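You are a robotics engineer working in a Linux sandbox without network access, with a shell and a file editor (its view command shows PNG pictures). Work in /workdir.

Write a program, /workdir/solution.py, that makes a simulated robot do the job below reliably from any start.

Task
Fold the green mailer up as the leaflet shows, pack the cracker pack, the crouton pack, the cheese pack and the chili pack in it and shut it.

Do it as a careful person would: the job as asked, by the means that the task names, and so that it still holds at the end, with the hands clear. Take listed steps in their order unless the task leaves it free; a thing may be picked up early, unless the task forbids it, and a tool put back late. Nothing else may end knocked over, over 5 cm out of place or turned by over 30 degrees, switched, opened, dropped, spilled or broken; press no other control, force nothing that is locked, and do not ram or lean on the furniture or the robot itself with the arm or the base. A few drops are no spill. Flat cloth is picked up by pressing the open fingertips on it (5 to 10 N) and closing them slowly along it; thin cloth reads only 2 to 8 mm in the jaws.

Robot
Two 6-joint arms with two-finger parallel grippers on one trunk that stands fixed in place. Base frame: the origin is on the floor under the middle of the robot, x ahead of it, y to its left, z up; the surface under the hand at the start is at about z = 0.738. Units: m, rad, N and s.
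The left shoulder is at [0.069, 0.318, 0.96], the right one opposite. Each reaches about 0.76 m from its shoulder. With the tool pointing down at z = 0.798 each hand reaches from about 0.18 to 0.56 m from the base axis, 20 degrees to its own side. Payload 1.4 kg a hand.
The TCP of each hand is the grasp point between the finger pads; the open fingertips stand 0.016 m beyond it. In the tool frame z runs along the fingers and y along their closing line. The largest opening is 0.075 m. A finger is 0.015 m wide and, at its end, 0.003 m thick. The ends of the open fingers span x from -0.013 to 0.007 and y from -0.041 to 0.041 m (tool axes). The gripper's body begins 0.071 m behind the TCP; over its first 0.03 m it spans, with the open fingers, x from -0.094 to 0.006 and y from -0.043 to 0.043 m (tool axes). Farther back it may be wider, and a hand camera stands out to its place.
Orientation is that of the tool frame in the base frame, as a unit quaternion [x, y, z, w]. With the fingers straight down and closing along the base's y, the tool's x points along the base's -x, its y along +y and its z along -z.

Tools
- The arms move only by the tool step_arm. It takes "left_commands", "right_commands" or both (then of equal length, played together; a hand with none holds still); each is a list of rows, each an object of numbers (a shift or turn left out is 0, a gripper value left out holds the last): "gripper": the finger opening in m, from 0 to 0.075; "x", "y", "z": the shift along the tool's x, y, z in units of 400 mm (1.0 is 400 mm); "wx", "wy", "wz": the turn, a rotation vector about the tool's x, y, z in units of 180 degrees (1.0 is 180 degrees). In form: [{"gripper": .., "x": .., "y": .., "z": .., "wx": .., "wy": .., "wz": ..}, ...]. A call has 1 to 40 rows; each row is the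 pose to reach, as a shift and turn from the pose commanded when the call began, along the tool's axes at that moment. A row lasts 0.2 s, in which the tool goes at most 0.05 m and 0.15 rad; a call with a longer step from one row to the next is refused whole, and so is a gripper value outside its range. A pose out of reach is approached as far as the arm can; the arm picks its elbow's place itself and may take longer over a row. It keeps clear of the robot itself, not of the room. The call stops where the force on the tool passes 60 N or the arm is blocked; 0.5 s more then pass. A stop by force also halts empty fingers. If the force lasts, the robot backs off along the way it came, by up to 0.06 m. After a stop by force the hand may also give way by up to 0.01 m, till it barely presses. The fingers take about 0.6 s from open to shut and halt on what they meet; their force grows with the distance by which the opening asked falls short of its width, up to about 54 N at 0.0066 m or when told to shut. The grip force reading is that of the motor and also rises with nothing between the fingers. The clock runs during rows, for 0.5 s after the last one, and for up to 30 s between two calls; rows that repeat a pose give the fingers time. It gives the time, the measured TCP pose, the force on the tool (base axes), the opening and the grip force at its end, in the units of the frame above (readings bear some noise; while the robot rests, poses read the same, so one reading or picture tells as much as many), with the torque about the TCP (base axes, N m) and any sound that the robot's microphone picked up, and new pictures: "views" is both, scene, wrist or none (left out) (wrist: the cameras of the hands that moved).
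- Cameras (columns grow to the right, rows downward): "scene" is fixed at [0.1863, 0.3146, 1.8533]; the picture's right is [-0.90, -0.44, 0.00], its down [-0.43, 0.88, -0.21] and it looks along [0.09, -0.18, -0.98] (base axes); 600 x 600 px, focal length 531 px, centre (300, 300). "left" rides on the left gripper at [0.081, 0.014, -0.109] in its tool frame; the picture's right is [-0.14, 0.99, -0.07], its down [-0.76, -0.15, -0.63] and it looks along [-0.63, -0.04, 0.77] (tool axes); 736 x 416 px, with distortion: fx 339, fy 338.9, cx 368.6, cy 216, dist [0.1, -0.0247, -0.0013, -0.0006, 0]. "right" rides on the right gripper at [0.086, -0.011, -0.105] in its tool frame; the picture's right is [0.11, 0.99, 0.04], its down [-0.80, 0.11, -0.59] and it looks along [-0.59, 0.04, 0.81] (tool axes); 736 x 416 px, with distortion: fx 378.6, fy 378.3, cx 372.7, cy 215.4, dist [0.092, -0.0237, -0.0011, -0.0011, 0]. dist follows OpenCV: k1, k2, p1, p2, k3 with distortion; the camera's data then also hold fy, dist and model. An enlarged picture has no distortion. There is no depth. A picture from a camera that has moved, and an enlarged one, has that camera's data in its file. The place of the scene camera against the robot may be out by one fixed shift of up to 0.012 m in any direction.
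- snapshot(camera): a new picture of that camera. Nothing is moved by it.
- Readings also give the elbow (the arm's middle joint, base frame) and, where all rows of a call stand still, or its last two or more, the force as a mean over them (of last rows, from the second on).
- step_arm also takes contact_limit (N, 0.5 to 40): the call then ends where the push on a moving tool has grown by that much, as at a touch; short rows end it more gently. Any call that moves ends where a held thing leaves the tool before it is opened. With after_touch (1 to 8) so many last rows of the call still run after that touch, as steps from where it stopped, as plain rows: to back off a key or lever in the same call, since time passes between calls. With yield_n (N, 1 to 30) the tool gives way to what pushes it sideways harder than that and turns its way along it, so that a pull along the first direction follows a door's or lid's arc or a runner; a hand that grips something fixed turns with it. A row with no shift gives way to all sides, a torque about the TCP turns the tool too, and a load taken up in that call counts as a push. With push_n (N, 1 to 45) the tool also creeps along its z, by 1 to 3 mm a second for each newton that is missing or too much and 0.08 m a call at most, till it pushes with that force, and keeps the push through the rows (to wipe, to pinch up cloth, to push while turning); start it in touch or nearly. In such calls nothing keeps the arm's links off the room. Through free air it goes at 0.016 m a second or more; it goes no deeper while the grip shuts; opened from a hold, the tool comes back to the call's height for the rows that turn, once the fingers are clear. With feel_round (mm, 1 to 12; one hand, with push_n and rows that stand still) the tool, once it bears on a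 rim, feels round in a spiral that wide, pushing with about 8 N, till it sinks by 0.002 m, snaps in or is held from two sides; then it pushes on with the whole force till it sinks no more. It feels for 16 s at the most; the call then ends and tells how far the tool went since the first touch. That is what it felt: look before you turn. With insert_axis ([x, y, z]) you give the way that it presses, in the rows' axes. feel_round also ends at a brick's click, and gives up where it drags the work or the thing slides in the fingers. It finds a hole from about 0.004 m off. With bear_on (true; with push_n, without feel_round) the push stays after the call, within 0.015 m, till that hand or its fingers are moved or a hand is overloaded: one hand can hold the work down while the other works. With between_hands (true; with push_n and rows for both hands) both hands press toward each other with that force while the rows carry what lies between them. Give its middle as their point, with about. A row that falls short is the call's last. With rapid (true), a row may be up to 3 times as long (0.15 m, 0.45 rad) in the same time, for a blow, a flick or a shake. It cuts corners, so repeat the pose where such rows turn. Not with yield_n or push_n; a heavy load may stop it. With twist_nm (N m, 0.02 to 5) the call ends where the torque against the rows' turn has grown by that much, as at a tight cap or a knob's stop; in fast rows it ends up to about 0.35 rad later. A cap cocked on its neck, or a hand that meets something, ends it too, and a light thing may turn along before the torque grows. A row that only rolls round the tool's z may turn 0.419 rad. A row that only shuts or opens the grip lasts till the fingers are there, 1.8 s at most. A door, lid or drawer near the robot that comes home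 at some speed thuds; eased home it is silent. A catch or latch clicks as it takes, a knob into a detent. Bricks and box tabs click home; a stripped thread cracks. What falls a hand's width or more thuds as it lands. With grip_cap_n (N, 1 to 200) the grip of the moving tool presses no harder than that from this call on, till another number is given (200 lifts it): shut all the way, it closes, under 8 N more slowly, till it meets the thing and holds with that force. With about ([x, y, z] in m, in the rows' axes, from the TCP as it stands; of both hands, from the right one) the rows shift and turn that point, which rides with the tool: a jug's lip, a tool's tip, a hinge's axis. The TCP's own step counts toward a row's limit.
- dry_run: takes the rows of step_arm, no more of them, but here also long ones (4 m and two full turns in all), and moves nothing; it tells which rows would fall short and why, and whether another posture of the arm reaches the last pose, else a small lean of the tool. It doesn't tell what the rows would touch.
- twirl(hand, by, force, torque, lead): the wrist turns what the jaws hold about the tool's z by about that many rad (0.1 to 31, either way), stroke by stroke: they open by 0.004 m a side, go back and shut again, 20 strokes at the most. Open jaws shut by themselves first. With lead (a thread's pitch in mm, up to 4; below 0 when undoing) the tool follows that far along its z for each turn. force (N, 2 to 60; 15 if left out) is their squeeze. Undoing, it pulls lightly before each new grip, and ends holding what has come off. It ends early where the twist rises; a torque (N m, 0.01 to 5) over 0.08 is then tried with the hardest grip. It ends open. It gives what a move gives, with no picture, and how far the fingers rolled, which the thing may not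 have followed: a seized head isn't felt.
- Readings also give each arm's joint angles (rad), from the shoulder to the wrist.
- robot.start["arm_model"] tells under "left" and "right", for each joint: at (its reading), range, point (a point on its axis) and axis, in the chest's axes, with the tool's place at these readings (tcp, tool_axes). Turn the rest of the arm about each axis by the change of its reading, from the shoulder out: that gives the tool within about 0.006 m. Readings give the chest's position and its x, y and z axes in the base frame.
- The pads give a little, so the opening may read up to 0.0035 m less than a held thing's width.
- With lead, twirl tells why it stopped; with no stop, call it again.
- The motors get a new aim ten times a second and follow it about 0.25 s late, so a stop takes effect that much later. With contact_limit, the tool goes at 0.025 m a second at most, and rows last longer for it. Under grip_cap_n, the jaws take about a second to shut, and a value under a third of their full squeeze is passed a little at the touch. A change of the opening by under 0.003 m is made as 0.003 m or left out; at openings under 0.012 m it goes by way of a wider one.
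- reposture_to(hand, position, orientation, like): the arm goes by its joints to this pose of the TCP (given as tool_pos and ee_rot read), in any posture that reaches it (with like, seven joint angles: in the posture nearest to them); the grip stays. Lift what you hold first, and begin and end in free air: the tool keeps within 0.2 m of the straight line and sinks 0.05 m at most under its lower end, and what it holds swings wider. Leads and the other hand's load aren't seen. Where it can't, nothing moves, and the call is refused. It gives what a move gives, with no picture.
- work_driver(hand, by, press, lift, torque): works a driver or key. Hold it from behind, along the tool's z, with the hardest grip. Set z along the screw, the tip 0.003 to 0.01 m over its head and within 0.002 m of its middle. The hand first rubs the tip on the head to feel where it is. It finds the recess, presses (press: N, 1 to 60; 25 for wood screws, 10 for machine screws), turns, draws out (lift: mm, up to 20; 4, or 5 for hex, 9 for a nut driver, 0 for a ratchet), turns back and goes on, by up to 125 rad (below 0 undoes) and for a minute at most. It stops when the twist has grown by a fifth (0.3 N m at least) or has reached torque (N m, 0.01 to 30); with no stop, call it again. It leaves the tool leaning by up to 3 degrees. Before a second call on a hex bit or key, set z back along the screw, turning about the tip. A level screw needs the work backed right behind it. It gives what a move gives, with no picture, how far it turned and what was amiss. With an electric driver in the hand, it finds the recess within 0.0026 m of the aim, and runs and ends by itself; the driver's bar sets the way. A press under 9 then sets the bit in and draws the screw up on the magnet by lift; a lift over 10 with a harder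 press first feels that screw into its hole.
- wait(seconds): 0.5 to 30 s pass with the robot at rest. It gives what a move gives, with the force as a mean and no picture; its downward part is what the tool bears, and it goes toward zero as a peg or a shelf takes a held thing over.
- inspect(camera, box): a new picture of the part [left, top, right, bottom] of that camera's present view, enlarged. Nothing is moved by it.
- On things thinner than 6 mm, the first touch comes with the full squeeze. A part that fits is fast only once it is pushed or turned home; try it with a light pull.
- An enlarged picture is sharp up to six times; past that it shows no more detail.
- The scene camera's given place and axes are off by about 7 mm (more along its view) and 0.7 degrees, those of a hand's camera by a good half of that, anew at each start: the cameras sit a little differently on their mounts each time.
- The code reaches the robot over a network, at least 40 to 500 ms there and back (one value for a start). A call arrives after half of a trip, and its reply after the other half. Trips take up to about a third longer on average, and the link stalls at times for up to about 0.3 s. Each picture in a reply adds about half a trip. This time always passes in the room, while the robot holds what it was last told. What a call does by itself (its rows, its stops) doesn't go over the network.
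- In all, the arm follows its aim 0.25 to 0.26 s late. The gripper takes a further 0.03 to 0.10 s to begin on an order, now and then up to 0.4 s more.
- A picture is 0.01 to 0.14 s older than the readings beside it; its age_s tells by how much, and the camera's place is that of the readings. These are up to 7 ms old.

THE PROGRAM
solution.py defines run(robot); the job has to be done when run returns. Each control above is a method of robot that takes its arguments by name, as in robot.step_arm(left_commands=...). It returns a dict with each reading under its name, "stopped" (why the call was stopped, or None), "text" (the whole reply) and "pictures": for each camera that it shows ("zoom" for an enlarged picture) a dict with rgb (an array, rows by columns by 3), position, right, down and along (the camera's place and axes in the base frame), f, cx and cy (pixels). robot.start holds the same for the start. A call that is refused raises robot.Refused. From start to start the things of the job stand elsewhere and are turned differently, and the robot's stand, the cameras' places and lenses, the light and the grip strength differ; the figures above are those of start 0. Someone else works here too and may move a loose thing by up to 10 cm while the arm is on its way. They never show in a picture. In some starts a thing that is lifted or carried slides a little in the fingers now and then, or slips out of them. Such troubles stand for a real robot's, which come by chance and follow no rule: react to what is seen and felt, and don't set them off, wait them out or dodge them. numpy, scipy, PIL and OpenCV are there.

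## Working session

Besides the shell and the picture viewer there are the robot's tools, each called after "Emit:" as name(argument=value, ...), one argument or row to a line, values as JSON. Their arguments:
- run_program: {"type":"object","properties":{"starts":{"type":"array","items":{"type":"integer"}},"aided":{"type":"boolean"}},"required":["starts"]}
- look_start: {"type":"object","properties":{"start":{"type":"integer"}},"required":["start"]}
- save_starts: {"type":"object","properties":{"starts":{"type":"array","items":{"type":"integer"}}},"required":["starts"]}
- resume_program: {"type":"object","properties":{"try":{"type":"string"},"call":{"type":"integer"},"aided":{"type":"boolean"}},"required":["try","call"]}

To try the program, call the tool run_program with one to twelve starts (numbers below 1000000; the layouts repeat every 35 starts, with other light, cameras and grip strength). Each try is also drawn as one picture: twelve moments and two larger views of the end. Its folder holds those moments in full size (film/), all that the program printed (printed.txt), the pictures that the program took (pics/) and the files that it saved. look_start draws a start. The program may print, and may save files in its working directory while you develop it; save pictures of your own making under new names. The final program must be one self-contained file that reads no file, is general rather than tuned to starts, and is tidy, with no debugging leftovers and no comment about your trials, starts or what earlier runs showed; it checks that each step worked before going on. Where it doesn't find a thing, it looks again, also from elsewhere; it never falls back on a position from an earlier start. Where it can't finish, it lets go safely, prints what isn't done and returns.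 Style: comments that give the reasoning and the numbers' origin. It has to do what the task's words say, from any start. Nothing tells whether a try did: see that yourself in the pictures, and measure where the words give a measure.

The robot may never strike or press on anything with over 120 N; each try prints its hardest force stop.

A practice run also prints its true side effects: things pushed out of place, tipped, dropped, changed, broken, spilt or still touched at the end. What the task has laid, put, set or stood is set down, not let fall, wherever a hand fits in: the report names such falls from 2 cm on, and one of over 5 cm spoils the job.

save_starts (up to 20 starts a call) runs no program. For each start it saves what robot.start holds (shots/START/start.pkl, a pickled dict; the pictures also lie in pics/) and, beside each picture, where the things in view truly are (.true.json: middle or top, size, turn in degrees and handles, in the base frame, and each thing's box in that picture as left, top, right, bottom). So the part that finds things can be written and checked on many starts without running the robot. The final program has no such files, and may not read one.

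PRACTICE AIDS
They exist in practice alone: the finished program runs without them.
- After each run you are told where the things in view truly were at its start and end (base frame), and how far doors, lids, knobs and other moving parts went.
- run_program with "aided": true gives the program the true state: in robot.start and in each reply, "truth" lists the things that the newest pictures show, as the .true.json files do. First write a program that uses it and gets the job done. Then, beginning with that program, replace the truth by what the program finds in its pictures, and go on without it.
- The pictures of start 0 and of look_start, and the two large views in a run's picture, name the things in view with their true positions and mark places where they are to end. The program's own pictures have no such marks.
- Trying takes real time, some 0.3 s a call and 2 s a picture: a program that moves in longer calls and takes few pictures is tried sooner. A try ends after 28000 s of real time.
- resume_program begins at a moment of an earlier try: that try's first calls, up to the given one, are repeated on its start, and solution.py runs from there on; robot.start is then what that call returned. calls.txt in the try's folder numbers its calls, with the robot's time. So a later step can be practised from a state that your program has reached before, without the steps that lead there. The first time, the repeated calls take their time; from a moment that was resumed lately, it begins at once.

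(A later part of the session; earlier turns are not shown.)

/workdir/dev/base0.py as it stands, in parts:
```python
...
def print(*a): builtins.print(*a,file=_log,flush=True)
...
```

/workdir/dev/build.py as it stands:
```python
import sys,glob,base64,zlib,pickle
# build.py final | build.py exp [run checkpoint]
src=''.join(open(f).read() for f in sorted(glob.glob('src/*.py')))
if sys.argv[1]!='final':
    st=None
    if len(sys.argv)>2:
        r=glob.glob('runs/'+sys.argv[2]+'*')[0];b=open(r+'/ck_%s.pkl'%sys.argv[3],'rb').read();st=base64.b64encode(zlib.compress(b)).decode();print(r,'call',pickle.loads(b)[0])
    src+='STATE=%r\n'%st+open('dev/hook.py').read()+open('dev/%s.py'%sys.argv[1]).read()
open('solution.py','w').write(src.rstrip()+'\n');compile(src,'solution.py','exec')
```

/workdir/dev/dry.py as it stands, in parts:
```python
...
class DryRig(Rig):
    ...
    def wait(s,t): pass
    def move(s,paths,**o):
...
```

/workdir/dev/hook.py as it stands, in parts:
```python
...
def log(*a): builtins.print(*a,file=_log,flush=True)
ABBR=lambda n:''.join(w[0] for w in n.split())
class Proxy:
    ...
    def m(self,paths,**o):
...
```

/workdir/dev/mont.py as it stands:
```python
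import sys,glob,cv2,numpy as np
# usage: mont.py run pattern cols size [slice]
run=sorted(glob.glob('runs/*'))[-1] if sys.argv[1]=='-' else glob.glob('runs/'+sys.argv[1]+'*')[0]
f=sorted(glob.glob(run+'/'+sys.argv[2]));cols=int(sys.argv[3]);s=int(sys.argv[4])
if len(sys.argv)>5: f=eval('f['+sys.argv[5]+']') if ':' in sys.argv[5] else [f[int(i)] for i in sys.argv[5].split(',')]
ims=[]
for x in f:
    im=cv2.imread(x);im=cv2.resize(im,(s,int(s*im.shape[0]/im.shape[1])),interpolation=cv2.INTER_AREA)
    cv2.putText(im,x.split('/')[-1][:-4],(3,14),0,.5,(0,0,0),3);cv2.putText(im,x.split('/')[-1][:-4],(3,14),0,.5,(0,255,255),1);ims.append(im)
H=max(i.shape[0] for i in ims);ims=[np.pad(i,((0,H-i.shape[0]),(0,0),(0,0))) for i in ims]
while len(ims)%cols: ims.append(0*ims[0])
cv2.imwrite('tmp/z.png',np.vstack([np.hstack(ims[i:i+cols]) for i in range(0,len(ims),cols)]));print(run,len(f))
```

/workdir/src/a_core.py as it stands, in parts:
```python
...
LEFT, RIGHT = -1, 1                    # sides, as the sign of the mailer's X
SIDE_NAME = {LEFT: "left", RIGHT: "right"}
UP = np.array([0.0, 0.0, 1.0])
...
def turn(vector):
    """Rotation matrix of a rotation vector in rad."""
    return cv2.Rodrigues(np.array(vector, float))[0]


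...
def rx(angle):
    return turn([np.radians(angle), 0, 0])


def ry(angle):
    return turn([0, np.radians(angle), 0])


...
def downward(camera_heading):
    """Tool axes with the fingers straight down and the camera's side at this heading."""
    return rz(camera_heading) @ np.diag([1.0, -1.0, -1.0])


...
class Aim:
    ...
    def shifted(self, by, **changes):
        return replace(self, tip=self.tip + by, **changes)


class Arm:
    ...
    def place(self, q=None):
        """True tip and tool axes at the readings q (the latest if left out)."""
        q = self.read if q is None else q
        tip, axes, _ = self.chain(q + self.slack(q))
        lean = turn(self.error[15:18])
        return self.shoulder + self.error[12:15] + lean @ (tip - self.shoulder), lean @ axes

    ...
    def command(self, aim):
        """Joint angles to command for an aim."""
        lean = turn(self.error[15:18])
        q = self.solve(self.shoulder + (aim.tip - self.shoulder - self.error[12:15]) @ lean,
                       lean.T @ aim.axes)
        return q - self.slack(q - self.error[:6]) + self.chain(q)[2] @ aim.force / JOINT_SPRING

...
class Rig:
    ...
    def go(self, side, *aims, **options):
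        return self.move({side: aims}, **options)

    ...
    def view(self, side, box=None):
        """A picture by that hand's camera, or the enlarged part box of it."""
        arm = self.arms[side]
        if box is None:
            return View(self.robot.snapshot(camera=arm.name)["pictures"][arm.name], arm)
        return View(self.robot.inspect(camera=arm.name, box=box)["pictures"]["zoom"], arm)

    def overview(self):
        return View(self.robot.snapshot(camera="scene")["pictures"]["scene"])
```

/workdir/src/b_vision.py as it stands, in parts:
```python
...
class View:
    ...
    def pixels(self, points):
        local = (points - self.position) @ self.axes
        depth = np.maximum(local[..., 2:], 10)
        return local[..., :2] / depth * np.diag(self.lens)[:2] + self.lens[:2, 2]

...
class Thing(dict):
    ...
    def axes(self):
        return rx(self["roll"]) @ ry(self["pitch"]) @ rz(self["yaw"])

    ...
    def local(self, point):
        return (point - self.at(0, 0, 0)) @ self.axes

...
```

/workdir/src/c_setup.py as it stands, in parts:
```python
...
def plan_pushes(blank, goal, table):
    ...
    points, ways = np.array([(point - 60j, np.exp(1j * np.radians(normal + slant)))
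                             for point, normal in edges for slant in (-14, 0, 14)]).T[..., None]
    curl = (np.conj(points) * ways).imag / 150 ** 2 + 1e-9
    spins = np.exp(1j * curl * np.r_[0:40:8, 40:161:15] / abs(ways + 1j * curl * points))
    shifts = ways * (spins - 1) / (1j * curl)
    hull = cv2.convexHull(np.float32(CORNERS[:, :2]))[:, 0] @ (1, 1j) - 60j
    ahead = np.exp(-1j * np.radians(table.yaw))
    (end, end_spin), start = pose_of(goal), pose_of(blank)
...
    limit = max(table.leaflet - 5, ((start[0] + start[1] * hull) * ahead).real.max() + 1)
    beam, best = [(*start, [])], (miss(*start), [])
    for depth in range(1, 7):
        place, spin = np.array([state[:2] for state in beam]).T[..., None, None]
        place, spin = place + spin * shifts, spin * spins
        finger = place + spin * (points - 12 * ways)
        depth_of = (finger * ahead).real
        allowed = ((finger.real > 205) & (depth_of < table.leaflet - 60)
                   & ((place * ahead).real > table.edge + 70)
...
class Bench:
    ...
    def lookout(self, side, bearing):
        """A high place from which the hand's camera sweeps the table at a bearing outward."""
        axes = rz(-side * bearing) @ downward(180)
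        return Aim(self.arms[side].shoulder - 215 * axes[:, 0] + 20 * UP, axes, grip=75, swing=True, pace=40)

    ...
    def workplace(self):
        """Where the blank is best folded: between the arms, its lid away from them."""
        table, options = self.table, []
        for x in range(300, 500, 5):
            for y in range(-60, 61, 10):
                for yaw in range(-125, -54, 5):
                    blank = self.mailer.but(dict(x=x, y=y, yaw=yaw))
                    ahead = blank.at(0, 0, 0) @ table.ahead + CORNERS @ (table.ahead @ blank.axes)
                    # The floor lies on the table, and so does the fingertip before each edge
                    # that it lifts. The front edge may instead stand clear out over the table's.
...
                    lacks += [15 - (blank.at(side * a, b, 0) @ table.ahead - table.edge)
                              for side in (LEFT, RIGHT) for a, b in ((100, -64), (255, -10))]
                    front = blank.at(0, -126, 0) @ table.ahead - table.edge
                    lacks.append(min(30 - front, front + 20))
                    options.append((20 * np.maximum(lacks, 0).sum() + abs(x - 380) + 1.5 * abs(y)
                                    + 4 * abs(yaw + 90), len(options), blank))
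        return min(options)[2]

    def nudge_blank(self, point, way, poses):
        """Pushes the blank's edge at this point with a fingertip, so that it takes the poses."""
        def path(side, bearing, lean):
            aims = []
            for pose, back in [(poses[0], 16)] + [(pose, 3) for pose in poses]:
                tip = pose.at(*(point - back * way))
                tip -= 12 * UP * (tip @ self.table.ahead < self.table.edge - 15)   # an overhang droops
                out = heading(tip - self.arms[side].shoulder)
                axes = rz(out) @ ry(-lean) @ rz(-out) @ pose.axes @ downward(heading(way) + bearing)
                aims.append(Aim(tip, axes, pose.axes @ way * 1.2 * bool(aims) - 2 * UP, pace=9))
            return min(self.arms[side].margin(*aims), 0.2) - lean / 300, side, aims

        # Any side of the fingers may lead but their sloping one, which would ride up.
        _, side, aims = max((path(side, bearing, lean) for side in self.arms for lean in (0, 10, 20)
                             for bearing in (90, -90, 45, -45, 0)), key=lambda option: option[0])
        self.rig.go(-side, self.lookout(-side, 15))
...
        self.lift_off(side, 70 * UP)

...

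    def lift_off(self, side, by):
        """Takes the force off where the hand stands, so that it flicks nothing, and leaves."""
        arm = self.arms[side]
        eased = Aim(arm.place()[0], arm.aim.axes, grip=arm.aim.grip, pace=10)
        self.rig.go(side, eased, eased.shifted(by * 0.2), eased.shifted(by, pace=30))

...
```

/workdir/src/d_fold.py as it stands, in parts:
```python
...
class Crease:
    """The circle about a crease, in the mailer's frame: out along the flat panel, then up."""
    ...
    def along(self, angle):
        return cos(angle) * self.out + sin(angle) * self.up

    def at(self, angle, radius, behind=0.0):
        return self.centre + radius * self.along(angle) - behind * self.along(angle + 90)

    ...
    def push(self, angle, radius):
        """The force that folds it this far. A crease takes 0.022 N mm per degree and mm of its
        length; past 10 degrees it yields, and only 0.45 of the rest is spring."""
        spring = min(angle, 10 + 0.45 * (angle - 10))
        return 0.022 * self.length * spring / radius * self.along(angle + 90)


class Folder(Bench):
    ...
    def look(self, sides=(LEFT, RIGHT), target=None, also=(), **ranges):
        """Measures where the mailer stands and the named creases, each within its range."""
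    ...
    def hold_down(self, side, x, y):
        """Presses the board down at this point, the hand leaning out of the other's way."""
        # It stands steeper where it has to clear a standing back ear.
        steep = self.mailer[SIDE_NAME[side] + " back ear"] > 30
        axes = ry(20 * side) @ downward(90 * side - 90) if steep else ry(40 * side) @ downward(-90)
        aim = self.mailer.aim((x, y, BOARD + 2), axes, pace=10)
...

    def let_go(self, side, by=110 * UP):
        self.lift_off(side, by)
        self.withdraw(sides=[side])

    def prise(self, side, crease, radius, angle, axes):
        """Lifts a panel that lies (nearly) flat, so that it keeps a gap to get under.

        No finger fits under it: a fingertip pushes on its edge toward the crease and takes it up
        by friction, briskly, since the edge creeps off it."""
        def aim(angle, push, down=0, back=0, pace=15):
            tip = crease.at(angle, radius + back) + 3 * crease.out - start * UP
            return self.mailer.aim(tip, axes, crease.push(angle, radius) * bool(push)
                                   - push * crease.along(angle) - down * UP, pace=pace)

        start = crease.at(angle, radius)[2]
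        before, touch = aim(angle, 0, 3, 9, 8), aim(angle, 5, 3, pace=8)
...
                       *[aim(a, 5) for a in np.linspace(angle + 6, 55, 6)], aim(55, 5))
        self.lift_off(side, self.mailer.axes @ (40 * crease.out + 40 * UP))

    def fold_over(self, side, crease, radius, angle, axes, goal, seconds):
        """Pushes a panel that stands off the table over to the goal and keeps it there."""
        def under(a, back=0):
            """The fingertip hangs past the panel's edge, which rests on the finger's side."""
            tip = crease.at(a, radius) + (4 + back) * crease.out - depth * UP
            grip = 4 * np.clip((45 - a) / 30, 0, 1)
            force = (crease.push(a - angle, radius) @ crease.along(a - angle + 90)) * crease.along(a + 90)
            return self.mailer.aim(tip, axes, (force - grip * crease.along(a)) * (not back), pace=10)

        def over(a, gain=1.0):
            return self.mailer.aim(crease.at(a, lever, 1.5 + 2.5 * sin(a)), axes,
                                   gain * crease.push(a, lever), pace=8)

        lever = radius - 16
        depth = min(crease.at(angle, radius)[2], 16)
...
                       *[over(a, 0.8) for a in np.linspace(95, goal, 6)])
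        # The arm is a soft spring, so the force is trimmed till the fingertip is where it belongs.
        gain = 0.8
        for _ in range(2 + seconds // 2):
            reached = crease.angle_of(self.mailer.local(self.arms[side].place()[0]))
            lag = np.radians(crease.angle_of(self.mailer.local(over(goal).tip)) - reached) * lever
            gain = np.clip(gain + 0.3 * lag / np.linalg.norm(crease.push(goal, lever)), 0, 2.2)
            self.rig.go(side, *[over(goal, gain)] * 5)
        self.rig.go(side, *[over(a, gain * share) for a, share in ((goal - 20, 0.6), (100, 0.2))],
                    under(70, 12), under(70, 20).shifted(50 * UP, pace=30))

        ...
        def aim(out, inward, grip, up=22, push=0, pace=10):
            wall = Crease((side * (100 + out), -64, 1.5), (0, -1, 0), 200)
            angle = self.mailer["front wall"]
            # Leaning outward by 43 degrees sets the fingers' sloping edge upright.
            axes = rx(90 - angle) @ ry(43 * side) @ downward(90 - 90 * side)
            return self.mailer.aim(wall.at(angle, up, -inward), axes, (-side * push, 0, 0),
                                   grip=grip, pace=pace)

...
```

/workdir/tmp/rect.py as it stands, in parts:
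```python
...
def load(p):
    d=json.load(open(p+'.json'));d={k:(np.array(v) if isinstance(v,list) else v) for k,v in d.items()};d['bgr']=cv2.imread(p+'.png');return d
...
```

View /workdir/tmp/z.png

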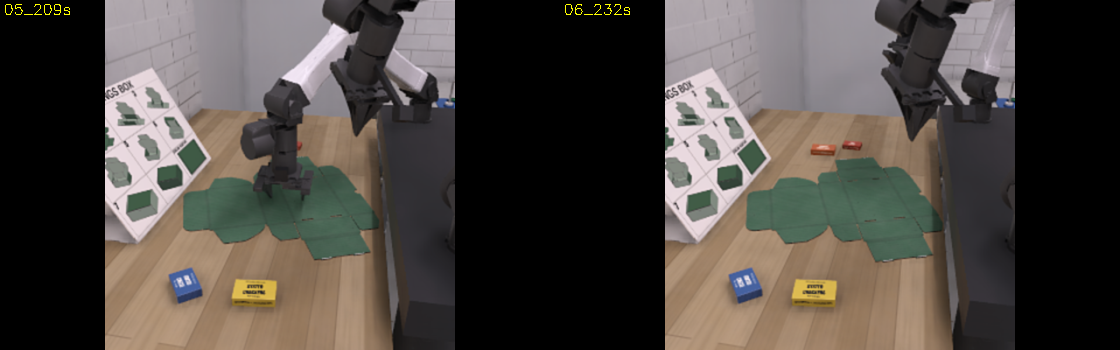

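```bash
cd /workdir && python3 - <<'E'
s=open('src/c_setup.py').read()
s=s.replace('''        self.rig.move({side: [aims[0].shifted(70 * UP, force=0 * UP, swing=True, pace=40)],
                       -side: [self.lookout(-side, 15)]})
        self.rig.go(side, aims[0].shifted(10 * UP, force=0 * UP, pace=20), aims[0], *aims)
        self.lift_off(side, 70 * UP)
''','''        self.rig.go(-side, self.lookout(-side, 15))
        self.come_down(side, aims[0], *aims)
        self.lift_off(side, 70 * UP)

    def come_down(self, side, *aims, height=90):
        """Brings the hand over the first aim, where the fingers take their opening, and on."""
        self.rig.go(side, aims[0].shifted(height * UP, force=0 * UP, swing=True, pace=40))
        return self.rig.go(side, aims[0].shifted(10 * UP, force=0 * UP, pace=25), *aims)
''')
s=s.replace("lacks = [25 - (table.leaflet - ahead.max())]","lacks = [12 - (table.leaflet - ahead.max()), (225 - blank.at(0, -126, 0)[0]) / 2]")
s=s.replace("# It may come within 15 mm of the leaflet, or stay as near as it is.\n    limit = max(table.leaflet - 15,","# It may come within 5 mm of the leaflet, or stay as near as it is.\n    limit = max(table.leaflet - 5,")
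s=s.replace("abs(x - 370)","abs(x - 380)")
open('src/c_setup.py','w').write(s)
s=open('src/d_fold.py').read()
s=s.replace('''        self.rig.go(side, aim.shifted(110 * UP, swing=True, pace=40), aim.shifted(12 * UP, pace=25),
                    replace(aim, force=-3 * UP), replace(aim, force=-16 * UP))''','''        self.come_down(side, *[replace(aim, force=-press * UP) for press in (0, 3, 16)], height=110)''')
s=s.replace('''        self.rig.go(side, before.shifted(90 * UP, force=0 * UP, swing=True, pace=40),
                    before.shifted(10 * UP, force=0 * UP, pace=25), before, before, touch, touch,
                    *[aim''','''        self.come_down(side, before, before, touch, touch,
                       *[aim''').replace("aim(angle, 0, 3, 14, 8)","aim(angle, 0, 3, 9, 8)")
s=s.replace('''        self.rig.go(side, before.shifted(80 * UP, swing=True, pace=40),
                    before.shifted(10 * UP, pace=25), before, before,
                    *map(under, np.arange(angle, 85, 10)),
                    *[over''','''        self.come_down(side, before, before, *map(under, np.arange(angle, 85, 10)),
                       *[over''').replace("before = under(angle, 16)","before = under(angle, 9 + 0.2 * angle)")
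open('src/d_fold.py','w').write(s)
E
python3 dev/build.py g2 018 laid
```

```text
runs/018_start8 call 127
```

Emit:
resume_program(
  try="018_start8",
  call=127,
  aided=true,
)

```text
start 8: the program ran to its end; ended at 359 s after 49 calls; force stops 0; side effects: none; picture: runs/022_start8/film.png
truly, at the start (base frame, m): green mailer middle [0.374, 0.178, 0.75], turned -50.0 degrees; cracker pack middle [0.361, -0.101, 0.757], turned 89.0 degrees; green mailer inside top [0.377, 0.18, 0.751], turned -50.0 degrees; crouton pack middle [0.461, 0.555, 0.757], turned -126.0 degrees; cheese pack middle [0.566, 0.522, 0.757], turned -176.0 degrees; chili pack middle [0.421, -0.282, 0.757], turned 89.0 degrees; green mailer left outer wall middle [0.287, 0.281, 0.75], turned to 0.0 degrees (shut 90.0, open 0.0); green mailer left wall top middle [0.265, 0.308, 0.75], turned to 0.0 degrees (shut 90.0, open 0.0); green mailer left front ear middle [0.219, 0.216, 0.75], turned to -0.0 degrees (shut 90.0, open 0.0); green mailer left inner wall middle [0.243, 0.334, 0.75], turned to 0.0 degrees (shut 90.0, open 0.0); green mailer left back ear middle [0.363, 0.337, 0.75], turned to 0.0 degrees (shut 90.0, open 0.0); green mailer front wall middle [0.301, 0.116, 0.75], turned to 0.0 degrees (shut 90.0, open 0.0); green mailer right front ear middle [0.384, 0.019, 0.75], turned to -0.0 degrees (shut 90.0, open 0.0); green mailer back wall middle [0.447, 0.239, 0.75], turned to -0.0 degrees (shut 90.0, open 0.0); green mailer left lid wing middle [0.446, 0.389, 0.75], turned to 0.0 degrees (shut 90.0, open 0.0); green mailer right outer wall middle [0.461, 0.074, 0.75], turned to 0.0 degrees (shut 90.0, open 0.0)
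truly, at the end (base frame, m): green mailer middle [0.378, 0.004, 0.75], turned -88.0 degrees; cracker pack middle [0.42, -0.402, 0.757], turned -13.0 degrees; green mailer inside top [0.382, 0.004, 0.751], turned -88.0 degrees; crouton pack middle [0.461, 0.555, 0.757], turned -126.0 degrees; cheese pack middle [0.566, 0.522, 0.757], turned -176.0 degrees; chili pack middle [0.494, -0.327, 0.757], turned 176.0 degrees; green mailer left front ear middle [0.281, 0.13, 0.75], turned to 0.0 degrees (shut 90.0, open 0.0); green mailer right front ear middle [0.288, -0.127, 0.75], turned to 0.0 degrees (shut 90.0, open 0.0); green mailer left wall top middle [0.374, 0.174, 0.75], turned to 0.0 degrees (shut 90.0, open 0.0); green mailer left outer wall middle [0.375, 0.139, 0.75], turned to 0.1 degrees (shut 90.0, open 0.0); green mailer left inner wall middle [0.373, 0.208, 0.75], turned to -0.0 degrees (shut 90.0, open 0.0); green mailer right wall top middle [0.383, -0.166, 0.75], turned to -0.0 degrees (shut 90.0, open 0.0); green mailer right inner wall middle [0.384, -0.2, 0.75], turned to 0.0 degrees (shut 90.0, open 0.0); green mailer right outer wall middle [0.382, -0.131, 0.75], turned to 0.0 degrees (shut 90.0, open 0.0); green mailer front wall middle [0.283, 0.001, 0.75], turned to 0.0 degrees (shut 90.0, open 0.0); green mailer left back ear middle [0.469, 0.135, 0.75], turned to 0.1 degrees (shut 90.0, open 0.0)
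truly, parts that move: green mailer left outer wall turns from 90 (shut) to 0 (open) degrees: 0 at the start, 0 to 0.1 on the way, 0.1 at the end; green mailer left wall top turns from 90 (shut) to 0 (open) degrees: 0 at the start, 0 to 0 on the way, 0 at the end; green mailer left front ear turns from 90 (shut) to 0 (open) degrees: -0 at the start, -0 to -0 on the way, 0 at the end; green mailer left inner wall turns from 90 (shut) to 0 (open) degrees: 0 at the start, 0 to 0 on the way, -0 at the end; green mailer left back ear turns from 90 (shut) to 0 (open) degrees: 0 at the start, 0 to 0.1 on the way, 0.1 at the end; green mailer front wall turns from 90 (shut) to 0 (open) degrees: 0 at the start, 0 to 0.5 on the way, 0 at the end; green mailer right front ear turns from 90 (shut) to 0 (open) degrees: -0 at the start, -0 to -0 on the way, 0 at the end; green mailer back wall turns from 90 (shut) to 0 (open) degrees: -0 at the start, -0 to -0 on the way, 0 at the end
```

```bash
cd /workdir && cut -c1-150 runs/022*/log.txt | head -10; tail -3 runs/022*/log.txt; for r in 010 011 012 013; do echo $r; head -c 900 runs/$r*/printed.txt; done
```

```text
 #128 come_down:2 r tip[24 45 115] off[-1 0 0] w33 d(-1 -2 1) 
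 #129 come_down:3 r tip[28 42 0] off[3 -3 -5] w0 d(-1 -2 1) 
 #130 come_down:2 l tip[22 -136 91] off[0 2 1] w0 d(-1 -2 1) 
 #131 come_down:3 l tip[23 -79 49] off[1 24 -3] w0 d(0 2 -0) 
 #132 lift_off:4 l tip[21 -120 85] off[-2 -1 -4] w0 d(0 2 -0) 
LOOK 0.3s #134 t=265 est(370.2 0.8 -87.4) d(-1.2 2.2 -3.1 0.4) tilt0 fw=0/2 
 #135 come_down:2 l tip[22 -140 91] off[0 -2 1] w0 d(-2 -1 0) 
 #136 come_down:3 l tip[25 -81 47] off[3 22 -2] w0 d(-2 1 0) 
 #137 lift_off:4 l tip[24 -119 85] off[0 1 -2] w0 d(-2 1 0) 
LOOK 0.3s #139 t=276 est(372.8 2.4 -87.7) d(-1.8 0.6 -3.1 0.7) tilt0 
<run_path>.Trouble: the front wall won't stand up

real 165 cpu 3
010
011
012
013
```

```bash
cd /workdir && cat > dev/g1.py <<'E'
def main(job):
    job.hold_down(RIGHT,25,45);cr=Crease((22,-64,1.5),(0,-1,0),200);now=lambda:PX.T['green mailer front wall']['now'];first=True
    for push,down,lean,pace,out in((5,3,0,15,12),(5,6,0,15,12),(5,6,0,15,0),(8,6,0,15,0),(8,6,0,4,0),(8,6,0,4,12),(5,6,8,15,0),(8,6,8,15,0),(3,6,8,15,0)):
        job.look([LEFT],front_wall=(0,30));m=job.mailer;axes=rx(lean)@ry(-out)@downward(180)
        def aim(a,p,d=0,back=0,pace=8): return m.aim(cr.at(a,62.4+back)+3*cr.out-1.5*UP,axes,cr.push(a,62.4)-p*cr.along(a)-d*UP,pace=pace)
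        tip=lambda:m.local(job.arms[LEFT].place()[0])[1:]
        b=aim(0,0,down,9);job.come_down(LEFT,b,b);o=[tip()]
        job.rig.go(LEFT,*[aim(0,push,down)]*2);o.append(tip())
        if first or (push,down,out)==(8,6,0):
            v=job.rig.view(LEFT);u=v.pixels(job.arms[LEFT].place()[0]);job.rig.view(LEFT,[int(u[0]-60),int(u[1]-35),int(u[0]+60),int(u[1]+35)]);first=False
        job.rig.go(LEFT,aim(6,push,pace=pace),aim(13,push,pace=pace));o.append(tip())
        log((push,down,lean,pace,out),*o,now())
        job.lift_off(LEFT,m.axes@(0,-20,60))
E
python3 dev/build.py g1 018 laid
```

```text
runs/018_start8 call 127
```

Emit:
resume_program(
  try="018_start8",
  call=127,
  aided=true,
)

```text
start 8: the program ran to its end; ended at 369 s after 78 calls; force stops 0; side effects: tb box is still touched; picture: runs/023_start8/film.png
truly, at the start (base frame, m): green mailer middle [0.374, 0.178, 0.75], turned -50.0 degrees; cracker pack middle [0.361, -0.101, 0.757], turned 89.0 degrees; green mailer inside top [0.377, 0.18, 0.751], turned -50.0 degrees; crouton pack middle [0.461, 0.555, 0.757], turned -126.0 degrees; cheese pack middle [0.566, 0.522, 0.757], turned -176.0 degrees; chili pack middle [0.421, -0.282, 0.757], turned 89.0 degrees; green mailer left outer wall middle [0.287, 0.281, 0.75], turned to 0.0 degrees (shut 90.0, open 0.0); green mailer left wall top middle [0.265, 0.308, 0.75], turned to 0.0 degrees (shut 90.0, open 0.0); green mailer left front ear middle [0.219, 0.216, 0.75], turned to -0.0 degrees (shut 90.0, open 0.0); green mailer left inner wall middle [0.243, 0.334, 0.75], turned to 0.0 degrees (shut 90.0, open 0.0); green mailer left back ear middle [0.363, 0.337, 0.75], turned to 0.0 degrees (shut 90.0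, open 0.0); green mailer front wall middle [0.301, 0.116, 0.75], turned to 0.0 degrees (shut 90.0, open 0.0); green mailer right front ear middle [0.384, 0.019, 0.75], turned to -0.0 degrees (shut 90.0, open 0.0); green mailer back wall middle [0.447, 0.239, 0.75], turned to -0.0 degrees (shut 90.0, open 0.0); green mailer left lid wing middle [0.446, 0.389, 0.75], turned to 0.0 degrees (shut 90.0, open 0.0); green mailer right outer wall middle [0.461, 0.074, 0.75], turned to 0.0 degrees (shut 90.0, open 0.0)
truly, at the end (base frame, m): green mailer middle [0.396, 0.006, 0.75], turned -89.0 degrees; cracker pack middle [0.42, -0.402, 0.757], turned -13.0 degrees; green mailer inside top [0.4, 0.006, 0.751], turned -89.0 degrees; crouton pack middle [0.461, 0.555, 0.757], turned -126.0 degrees; cheese pack middle [0.566, 0.522, 0.757], turned -176.0 degrees; chili pack middle [0.494, -0.327, 0.757], turned 176.0 degrees; green mailer back wall middle [0.492, 0.007, 0.75], turned to 0.0 degrees (shut 90.0, open 0.0); green mailer front wall middle [0.301, 0.004, 0.75], turned to 1.3 degrees (shut 90.0, open 0.0); green mailer right outer wall middle [0.398, -0.129, 0.75], turned to 0.0 degrees (shut 90.0, open 0.0); green mailer right back ear middle [0.492, -0.121, 0.75], turned to 0.0 degrees (shut 90.0, open 0.0); green mailer right wall top middle [0.399, -0.164, 0.75], turned to -0.0 degrees (shut 90.0, open 0.0); green mailer right front ear middle [0.304, -0.124, 0.75], turned to 0.0 degrees (shut 90.0, open 0.0); green mailer lid middle [0.585, 0.009, 0.75], turned to -0.0 degrees (shut 90.0, open 0.0); green mailer right lid wing middle [0.589, -0.107, 0.75], turned to 0.0 degrees (shut 90.0, open 0.0); green mailer right inner wall middle [0.399, -0.198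, 0.75], turned to 0.0 degrees (shut 90.0, open 0.0); green mailer left back ear middle [0.488, 0.136, 0.75], turned to 0.1 degrees (shut 90.0, open 0.0)
truly, parts that move: green mailer left outer wall turns from 90 (shut) to 0 (open) degrees: 0 at the start, 0 to 0 on the way, 0 at the end; green mailer left wall top turns from 90 (shut) to 0 (open) degrees: 0 at the start, 0 to 0 on the way, -0 at the end; green mailer left front ear turns from 90 (shut) to 0 (open) degrees: -0 at the start, -0 to -0 on the way, 0 at the end; green mailer left inner wall turns from 90 (shut) to 0 (open) degrees: 0 at the start, 0 to 0 on the way, -0 at the end; green mailer left back ear turns from 90 (shut) to 0 (open) degrees: 0 at the start, 0 to 0.1 on the way, 0.1 at the end; green mailer front wall turns from 90 (shut) to 0 (open) degrees: 0 at the start, 0 to 8 on the way, 1.3 at the end; green mailer right front ear turns from 90 (shut) to 0 (open) degrees: -0 at the start, -0 to -0 on the way, 0 at the end; green mailer back wall turns from 90 (shut) to 0 (open) degrees: -0 at the start, -0 to -0 on the way, 0 at the end
```

```bash
cd /workdir && cut -c1-150 runs/023*/log.txt; python3 dev/mont.py - 'pics/*zoom.png' 2 560 0:2
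```

```text
(5, 3, 0, 15, 12) [-140.     0.2] [-124.     0.4] [-122.8    8.9] 6.3
(5, 6, 0, 15, 12) [-139.9   -0.3] [-135.6   -0.1] [-120.     8.3] 0.6
   > 148 left hand out of reach, approached as far as the arm can: row 5 (row 5: the arm would meet the other arm; short by 0.008 m and 0.0
(5, 6, 0, 15, 0) [-136.1   -1.4] [-132.    -1.3] [-123.4    6.4] 6.3
   > 156 left hand out of reach, approached as far as the arm can: row 5 (row 5: the arm would meet the other arm; short by 0.007 m and 0.0
(8, 6, 0, 15, 0) [-136.3   -1.3] [-125.3   -1.1] [-114.9    7.1] 6.4
   > 166 left hand out of reach, approached as far as the arm can: row 5 (row 5: the arm would meet the other arm; short by 0.006 m and 0.0
(8, 6, 0, 4, 0) [-138.1   -1. ] [-125.8   -1.1] [-120.4    8.4] 8.0
(8, 6, 0, 4, 12) [-141.7   -0.1] [-121.9    0.5] [-121.1    8.3] 6.7
   > 183 left hand out of reach, approached as far as the arm can: row 6 (row 6: the arm would meet the other arm; short by 0.05 m and 0.12
(5, 6, 8, 15, 0) [-140.4   -0.9] [-136.9   -0.9] [-104.    16.2] 0.4
   > 188 left hand out of reach, approached as far as the arm can: row 1 (row 1: the arm would meet the other arm; short by 0.013 m and 0.0
   > REFUSED 189 reposture_to it found no way there; nothing moved
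(8, 6, 8, 15, 0) [-142.    -0.9] [-125.9   -0.7] [-122.9    8.4] 7.8
   > 201 left hand out of reach, approached as far as the arm can: row 7 (row 7: the arm would meet the other arm; short by 0.04 m and 0.10
(3, 6, 8, 15, 0) [-142.4   -0.8] [-139.   -1.] [-117.4   14.3] 1.3
real 183 cpu 3
runs/023_start8 2
```

View /workdir/tmp/z.png

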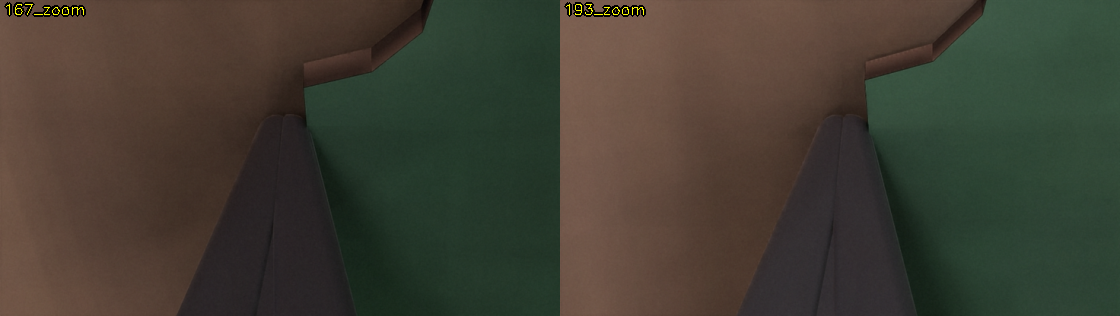

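```bash
cd /workdir && cat > dev/g1.py <<'E'
def main(job):
    def trial(name,side,cr,radius,axes0,hold,grip,lean,push,down,bias,step):
        job.hold_down(-side,*hold);job.look([side],**{name:(0,60)});m=job.mailer
        now=lambda:PX.T['green mailer '+name]['now'] if 'green mailer '+name in PX.fresh else -99
        axes=turn(np.radians(lean)*np.cross(UP,cr.out))@axes0
        y=axes[:,1]*np.sign(axes[:,1]@cr.out);off=-y*grip/2 if grip else 3*cr.out
        def aim(a,p,d=0,back=0,pace=8): return m.aim(cr.at(a,radius+back)+off-1.5*UP,axes,bias*cr.along(a+90)*(a>0)-p*cr.along(a)-d*UP,pace=pace,grip=grip)
        def tip(): p=m.local(job.arms[side].place()[0])-off-cr.centre;return '(%.0f %.0f)'%(p@cr.out,p[2]+1.5)
        b=aim(0,0,down,7);job.come_down(side,b,b);o=[tip()]
        job.rig.go(side,*[aim(0,push,down)]*2);o.append(tip())
        for a in range(step,61,step):
            if a<=2*step:
                v=job.rig.view(side);u=v.pixels(job.arms[side].place()[0]-m.axes@off);job.rig.view(side,[int(u[0]-50),int(u[1]-30),int(u[0]+50),int(u[1]+30)]);job.rig.overview()
            job.rig.go(side,aim(a,push));o.append(tip()+'%.0f'%now())
        job.lift_off(side,m.axes@(20*cr.out+80*UP));job.look([side],**{name:(0,60)});job.let_go(-side)
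        log(ABBR(name),(grip,lean,push,down,bias),*o,'rest',now(),round(job.mailer[name]))
    trial('front wall',LEFT,Crease((22,-64,1.5),(0,-1,0),200),62.4,ry(-12)@downward(180),(35,45),50,9,5,3,0,12)
    for s,par in((LEFT,(50,9,4,3,0,12)),(RIGHT,(0,0,5,3,0,12))):
        trial(SIDE_NAME[s]+' back ear',s,Crease((100*s,90,1.5),(s,0,0),59),59.5,downward(-90),(0,90),*par)
        trial(SIDE_NAME[s]+' inner wall',s,Crease((173.1*s,0,1.5),(s,0,0),59),60.7,downward(-90),(0,0),*par)
E
python3 dev/build.py g1 018 laid
```

```text
runs/018_start8 call 127
```

Emit:
resume_program(
  try="018_start8",
  call=127,
  aided=true,
)

```text
start 8: the program ran to its end; ended at 406 s after 115 calls; force stops 0; side effects: none; picture: runs/024_start8/film.png
truly, at the start (base frame, m): green mailer middle [0.374, 0.178, 0.75], turned -50.0 degrees; cracker pack middle [0.361, -0.101, 0.757], turned 89.0 degrees; green mailer inside top [0.377, 0.18, 0.751], turned -50.0 degrees; crouton pack middle [0.461, 0.555, 0.757], turned -126.0 degrees; cheese pack middle [0.566, 0.522, 0.757], turned -176.0 degrees; chili pack middle [0.421, -0.282, 0.757], turned 89.0 degrees; green mailer left outer wall middle [0.287, 0.281, 0.75], turned to 0.0 degrees (shut 90.0, open 0.0); green mailer left wall top middle [0.265, 0.308, 0.75], turned to 0.0 degrees (shut 90.0, open 0.0); green mailer left front ear middle [0.219, 0.216, 0.75], turned to -0.0 degrees (shut 90.0, open 0.0); green mailer left inner wall middle [0.243, 0.334, 0.75], turned to 0.0 degrees (shut 90.0, open 0.0); green mailer left back ear middle [0.363, 0.337, 0.75], turned to 0.0 degrees (shut 90.0, open 0.0); green mailer front wall middle [0.301, 0.116, 0.75], turned to 0.0 degrees (shut 90.0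, open 0.0); green mailer right front ear middle [0.384, 0.019, 0.75], turned to -0.0 degrees (shut 90.0, open 0.0); green mailer back wall middle [0.447, 0.239, 0.75], turned to -0.0 degrees (shut 90.0, open 0.0); green mailer left lid wing middle [0.446, 0.389, 0.75], turned to 0.0 degrees (shut 90.0, open 0.0); green mailer right outer wall middle [0.461, 0.074, 0.75], turned to 0.0 degrees (shut 90.0, open 0.0)
truly, at the end (base frame, m): green mailer middle [0.366, 0.005, 0.75], turned -86.0 degrees; cracker pack middle [0.42, -0.402, 0.757], turned -13.0 degrees; green mailer inside top [0.37, 0.005, 0.751], turned -86.0 degrees; crouton pack middle [0.461, 0.555, 0.757], turned -126.0 degrees; cheese pack middle [0.566, 0.522, 0.757], turned -176.0 degrees; chili pack middle [0.494, -0.327, 0.757], turned 176.0 degrees; green mailer left front ear middle [0.264, 0.128, 0.75], turned to 0.0 degrees (shut 90.0, open 0.0); green mailer right front ear middle [0.28, -0.129, 0.75], turned to 0.0 degrees (shut 90.0, open 0.0); green mailer left wall top middle [0.355, 0.175, 0.75], turned to -0.5 degrees (shut 90.0, open 0.0); green mailer left inner wall middle [0.353, 0.209, 0.75], turned to -0.2 degrees (shut 90.0, open 0.0); green mailer left outer wall middle [0.357, 0.14, 0.75], turned to 0.4 degrees (shut 90.0, open 0.0); green mailer right wall top middle [0.376, -0.164, 0.75], turned to -0.0 degrees (shut 90.0, open 0.0); green mailer right inner wall middle [0.378, -0.199, 0.75], turned to 0.0 degrees (shut 90.0, open 0.0); green mailer right outer wall middle [0.374, -0.13, 0.75], turned to 0.0 degrees (shut 90.0, open 0.0); green mailer front wall middle [0.271, -0.001, 0.75], turned to 0.5 degrees (shut 90.0, open 0.0); green mailer left back ear middle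 [0.452, 0.138, 0.758], turned to 17.6 degrees (shut 90.0, open 0.0)
truly, parts that move: green mailer left outer wall turns from 90 (shut) to 0 (open) degrees: 0 at the start, 0 to 8.6 on the way, 0.4 at the end; green mailer left wall top turns from 90 (shut) to 0 (open) degrees: 0 at the start, -0.5 to 12.5 on the way, -0.5 at the end; green mailer left front ear turns from 90 (shut) to 0 (open) degrees: -0 at the start, -0 to -0 on the way, 0 at the end; green mailer left inner wall turns from 90 (shut) to 0 (open) degrees: 0 at the start, -0.2 to 11.9 on the way, -0.2 at the end; green mailer left back ear turns from 90 (shut) to 0 (open) degrees: 0 at the start, 0 to 43.7 on the way, 17.6 at the end; green mailer front wall turns from 90 (shut) to 0 (open) degrees: 0 at the start, 0 to 4.1 on the way, 0.5 at the end; green mailer right front ear turns from 90 (shut) to 0 (open) degrees: -0 at the start, -0 to -0 on the way, 0 at the end; green mailer back wall turns from 90 (shut) to 0 (open) degrees: -0 at the start, -0 to -0 on the way, -0 at the end
```

```bash
cd /workdir && cut -c1-170 runs/024*/log.txt; python3 dev/mont.py - 'pics/*zoom.png' 4 300 0:8
```

```text
fw (50, 9, 5, 3, 0) (72 -0) (57 1) (56 6)4 (37 27)1 (34 33)1 (29 40)1 (24 45)1 rest 0.6 3
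lbe (50, 9, 4, 3, 0) (68 0) (56 1) (56 7)5 (54 17)15 (52 25)24 (48 32)32 (40 42)44 rest 17.6 18
liw (50, 9, 4, 3, 0) (69 0) (64 0) (59 9)1 (57 19)4 (55 30)6 (51 39)10 (48 44)12 rest -0.2 0
rbe (0, 0, 5, 3, 0) (60 2) (50 3) (33 8)0 (32 17)0 (27 27)0 (23 33)0 (17 40)0 rest -99 0
riw (0, 0, 5, 3, 0) (64 2) (50 2) (40 9)0 (35 21)0 (32 30)0 (26 38)0 (20 43)0 rest 0.0 0
real 215 cpu 3
runs/024_start8 8
```

View /workdir/tmp/z.png

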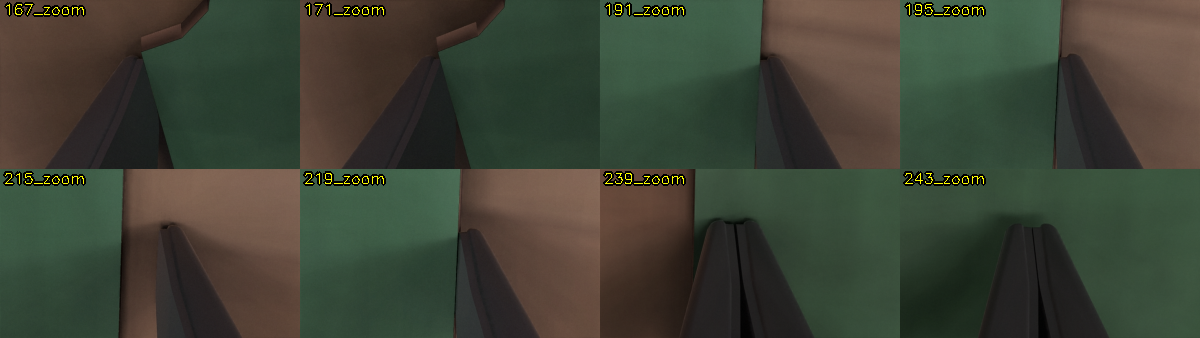

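```bash
cd /workdir && cat > dev/g1.py <<'E'
def main(job):
    dice=np.random.default_rng(1);m=job.mailer;out=[]
    for i in range(110):
        if i%10==0:
            base={s:m.aim((s*dice.uniform(110,220),dice.uniform(-20,100),dice.uniform(70,110)),ry(s*dice.uniform(0,30))@downward(-90+s*dice.uniform(0,60)),swing=True,pace=40) for s in(-1,1)};P=base
        else:
            k=dice.choice([3,10,30]);P={s:base[s].shifted(dice.uniform(-k,k,3),axes=turn(dice.uniform(-k,k,3)/300)@base[s].axes,swing=False,pace=dice.choice([8,25])) for s in base}
        job.rig.move({s:[P[s]] for s in P});a=[job.arms[s].read for s in P]
        job.rig.wait(.7);out.append([[job.arms[s].command(P[s]) for s in P],a,[job.arms[s].read for s in P]])
    np.save('lag.npy',out)
E
python3 dev/build.py g1 018 laid
```

```text
runs/018_start8 call 127
```

Emit:
resume_program(
  try="018_start8",
  call=127,
)

```text
start 8: the program ran to its end; ended at 530 s after 220 calls; force stops 0; side effects: none; picture: runs/025_start8/film.png
truly, at the start (base frame, m): green mailer middle [0.374, 0.178, 0.75], turned -50.0 degrees; cracker pack middle [0.361, -0.101, 0.757], turned 89.0 degrees; green mailer inside top [0.377, 0.18, 0.751], turned -50.0 degrees; crouton pack middle [0.461, 0.555, 0.757], turned -126.0 degrees; cheese pack middle [0.566, 0.522, 0.757], turned -176.0 degrees; chili pack middle [0.421, -0.282, 0.757], turned 89.0 degrees; green mailer left outer wall middle [0.287, 0.281, 0.75], turned to 0.0 degrees (shut 90.0, open 0.0); green mailer left wall top middle [0.265, 0.308, 0.75], turned to 0.0 degrees (shut 90.0, open 0.0); green mailer left front ear middle [0.219, 0.216, 0.75], turned to -0.0 degrees (shut 90.0, open 0.0); green mailer left inner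 wall middle [0.243, 0.334, 0.75], turned to 0.0 degrees (shut 90.0, open 0.0); green mailer left back ear middle [0.363, 0.337, 0.75], turned to 0.0 degrees (shut 90.0, open 0.0); green mailer front wall middle [0.301, 0.116, 0.75], turned to 0.0 degrees (shut 90.0, open 0.0); green mailer right front ear middle [0.384, 0.019, 0.75], turned to -0.0 degrees (shut 90.0, open 0.0); green mailer back wall middle [0.447, 0.239, 0.75], turned to -0.0 degrees (shut 90.0, open 0.0); green mailer left lid wing middle [0.446, 0.389, 0.75], turned to 0.0 degrees (shut 90.0, open 0.0); green mailer right outer wall middle [0.461, 0.074, 0.75], turned to 0.0 degrees (shut 90.0, open 0.0)
truly, at the end (base frame, m): green mailer middle [0.365, 0.003, 0.75], turned -86.0 degrees; cracker pack middle [0.42, -0.402, 0.757], turned -13.0 degrees; green mailer inside top [0.369, 0.003, 0.751], turned -86.0 degrees; crouton pack middle [0.461, 0.555, 0.757], turned -126.0 degrees; cheese pack middle [0.566, 0.522, 0.757], turned -176.0 degrees; chili pack middle [0.494, -0.327, 0.757], turned 176.0 degrees; green mailer right outer wall middle [0.374, -0.132, 0.75], turned to 0.0 degrees (shut 90.0, open 0.0); green mailer right wall top middle [0.377, -0.167, 0.75], turned to -0.0 degrees (shut 90.0, open 0.0); green mailer right back ear middle [0.468, -0.119, 0.75], turned to 0.0 degrees (shut 90.0, open 0.0); green mailer right inner wall middle [0.379, -0.201, 0.75], turned to 0.0 degrees (shut 90.0, open 0.0); green mailer left back ear middle [0.451, 0.137, 0.75], turned to 0.0 degrees (shut 90.0, open 0.0); green mailer left inner wall middle [0.352, 0.206, 0.75], turned to -0.0 degrees (shut 90.0, open 0.0); green mailer left wall top middle [0.354, 0.172, 0.75], turned to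 -0.0 degrees (shut 90.0, open 0.0); green mailer left outer wall middle [0.356, 0.137, 0.75], turned to 0.0 degrees (shut 90.0, open 0.0); green mailer right front ear middle [0.28, -0.132, 0.75], turned to 0.0 degrees (shut 90.0, open 0.0); green mailer left lid wing middle [0.548, 0.131, 0.75], turned to 0.0 degrees (shut 90.0, open 0.0)
truly, parts that move: green mailer left outer wall turns from 90 (shut) to 0 (open) degrees: 0 at the start, 0 to 0 on the way, 0 at the end; green mailer left wall top turns from 90 (shut) to 0 (open) degrees: 0 at the start, 0 to 0 on the way, -0 at the end; green mailer left front ear turns from 90 (shut) to 0 (open) degrees: -0 at the start, -0 to -0 on the way, 0 at the end; green mailer left inner wall turns from 90 (shut) to 0 (open) degrees: 0 at the start, 0 to 0 on the way, -0 at the end; green mailer left back ear turns from 90 (shut) to 0 (open) degrees: 0 at the start, 0 to 0 on the way, 0 at the end; green mailer front wall turns from 90 (shut) to 0 (open) degrees: 0 at the start, 0 to 0 on the way, -0 at the end; green mailer right front ear turns from 90 (shut) to 0 (open) degrees: -0 at the start, -0 to -0 on the way, 0 at the end; green mailer back wall turns from 90 (shut) to 0 (open) degrees: -0 at the start, -0 to -0 on the way, -0 at the end
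```

```bash
cd /workdir && cat > tmp/t7.py <<'E'
import numpy as np,glob,sys
np.set_printoptions(precision=1,suppress=True,linewidth=200)
D=np.load(glob.glob('runs/%s*/lag.npy'%sys.argv[1])[0])*1000
c,a,b=D[:,0],D[:,1],D[:,2]
print('settle',np.abs(b-a).mean(0))
for s in(0,1):
  for j in range(6):
    e=(c-b)[1:,s,j];d=c[1:,s,j]-b[:-1,s,j];big=abs(d)>25
    p=e[big&(d>0)];n=e[big&(d<0)]
    hi,lo=np.median(p),np.median(n);pred=np.clip(d,lo,hi)
    print(s,j,'up %.1f+-%.1f down %.1f+-%.1f  resid %.1f of %.1f'%(hi,p.std(),lo,n.std(),(e-pred).std(),np.sqrt((e**2).mean())))
E
python3 tmp/t7.py 025
```

```text
settle [[0.6 0.8 1.4 1.3 0.5 0.8]
 [0.7 0.9 1.6 1.4 0.6 0.6]]
0 0 up 2.2+-1.5 down -2.3+-1.7  resid 1.8 of 2.9
0 1 up 7.8+-2.8 down -5.0+-3.4  resid 3.1 of 6.2
0 2 up -0.2+-4.6 down -6.2+-5.1  resid 4.7 of 6.4
0 3 up 2.9+-5.4 down -1.2+-4.1  resid 4.5 of 5.1
0 4 up 4.5+-1.9 down -3.7+-2.3  resid 2.3 of 4.0
0 5 up 3.3+-2.9 down -3.6+-3.0  resid 2.8 of 4.0
1 0 up 1.8+-1.4 down -2.6+-1.7  resid 1.5 of 2.5
1 1 up 8.4+-4.8 down -5.2+-3.1  resid 4.0 of 7.2
1 2 up -1.9+-4.8 down -9.7+-8.2  resid 6.3 of 9.1
1 3 up 5.5+-5.6 down 1.4+-4.1  resid 4.8 of 6.1
1 4 up 4.1+-2.3 down -4.6+-2.4  resid 2.3 of 3.8
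1 5 up 2.6+-2.9 down -4.1+-1.9  resid 2.4 of 3.8
```

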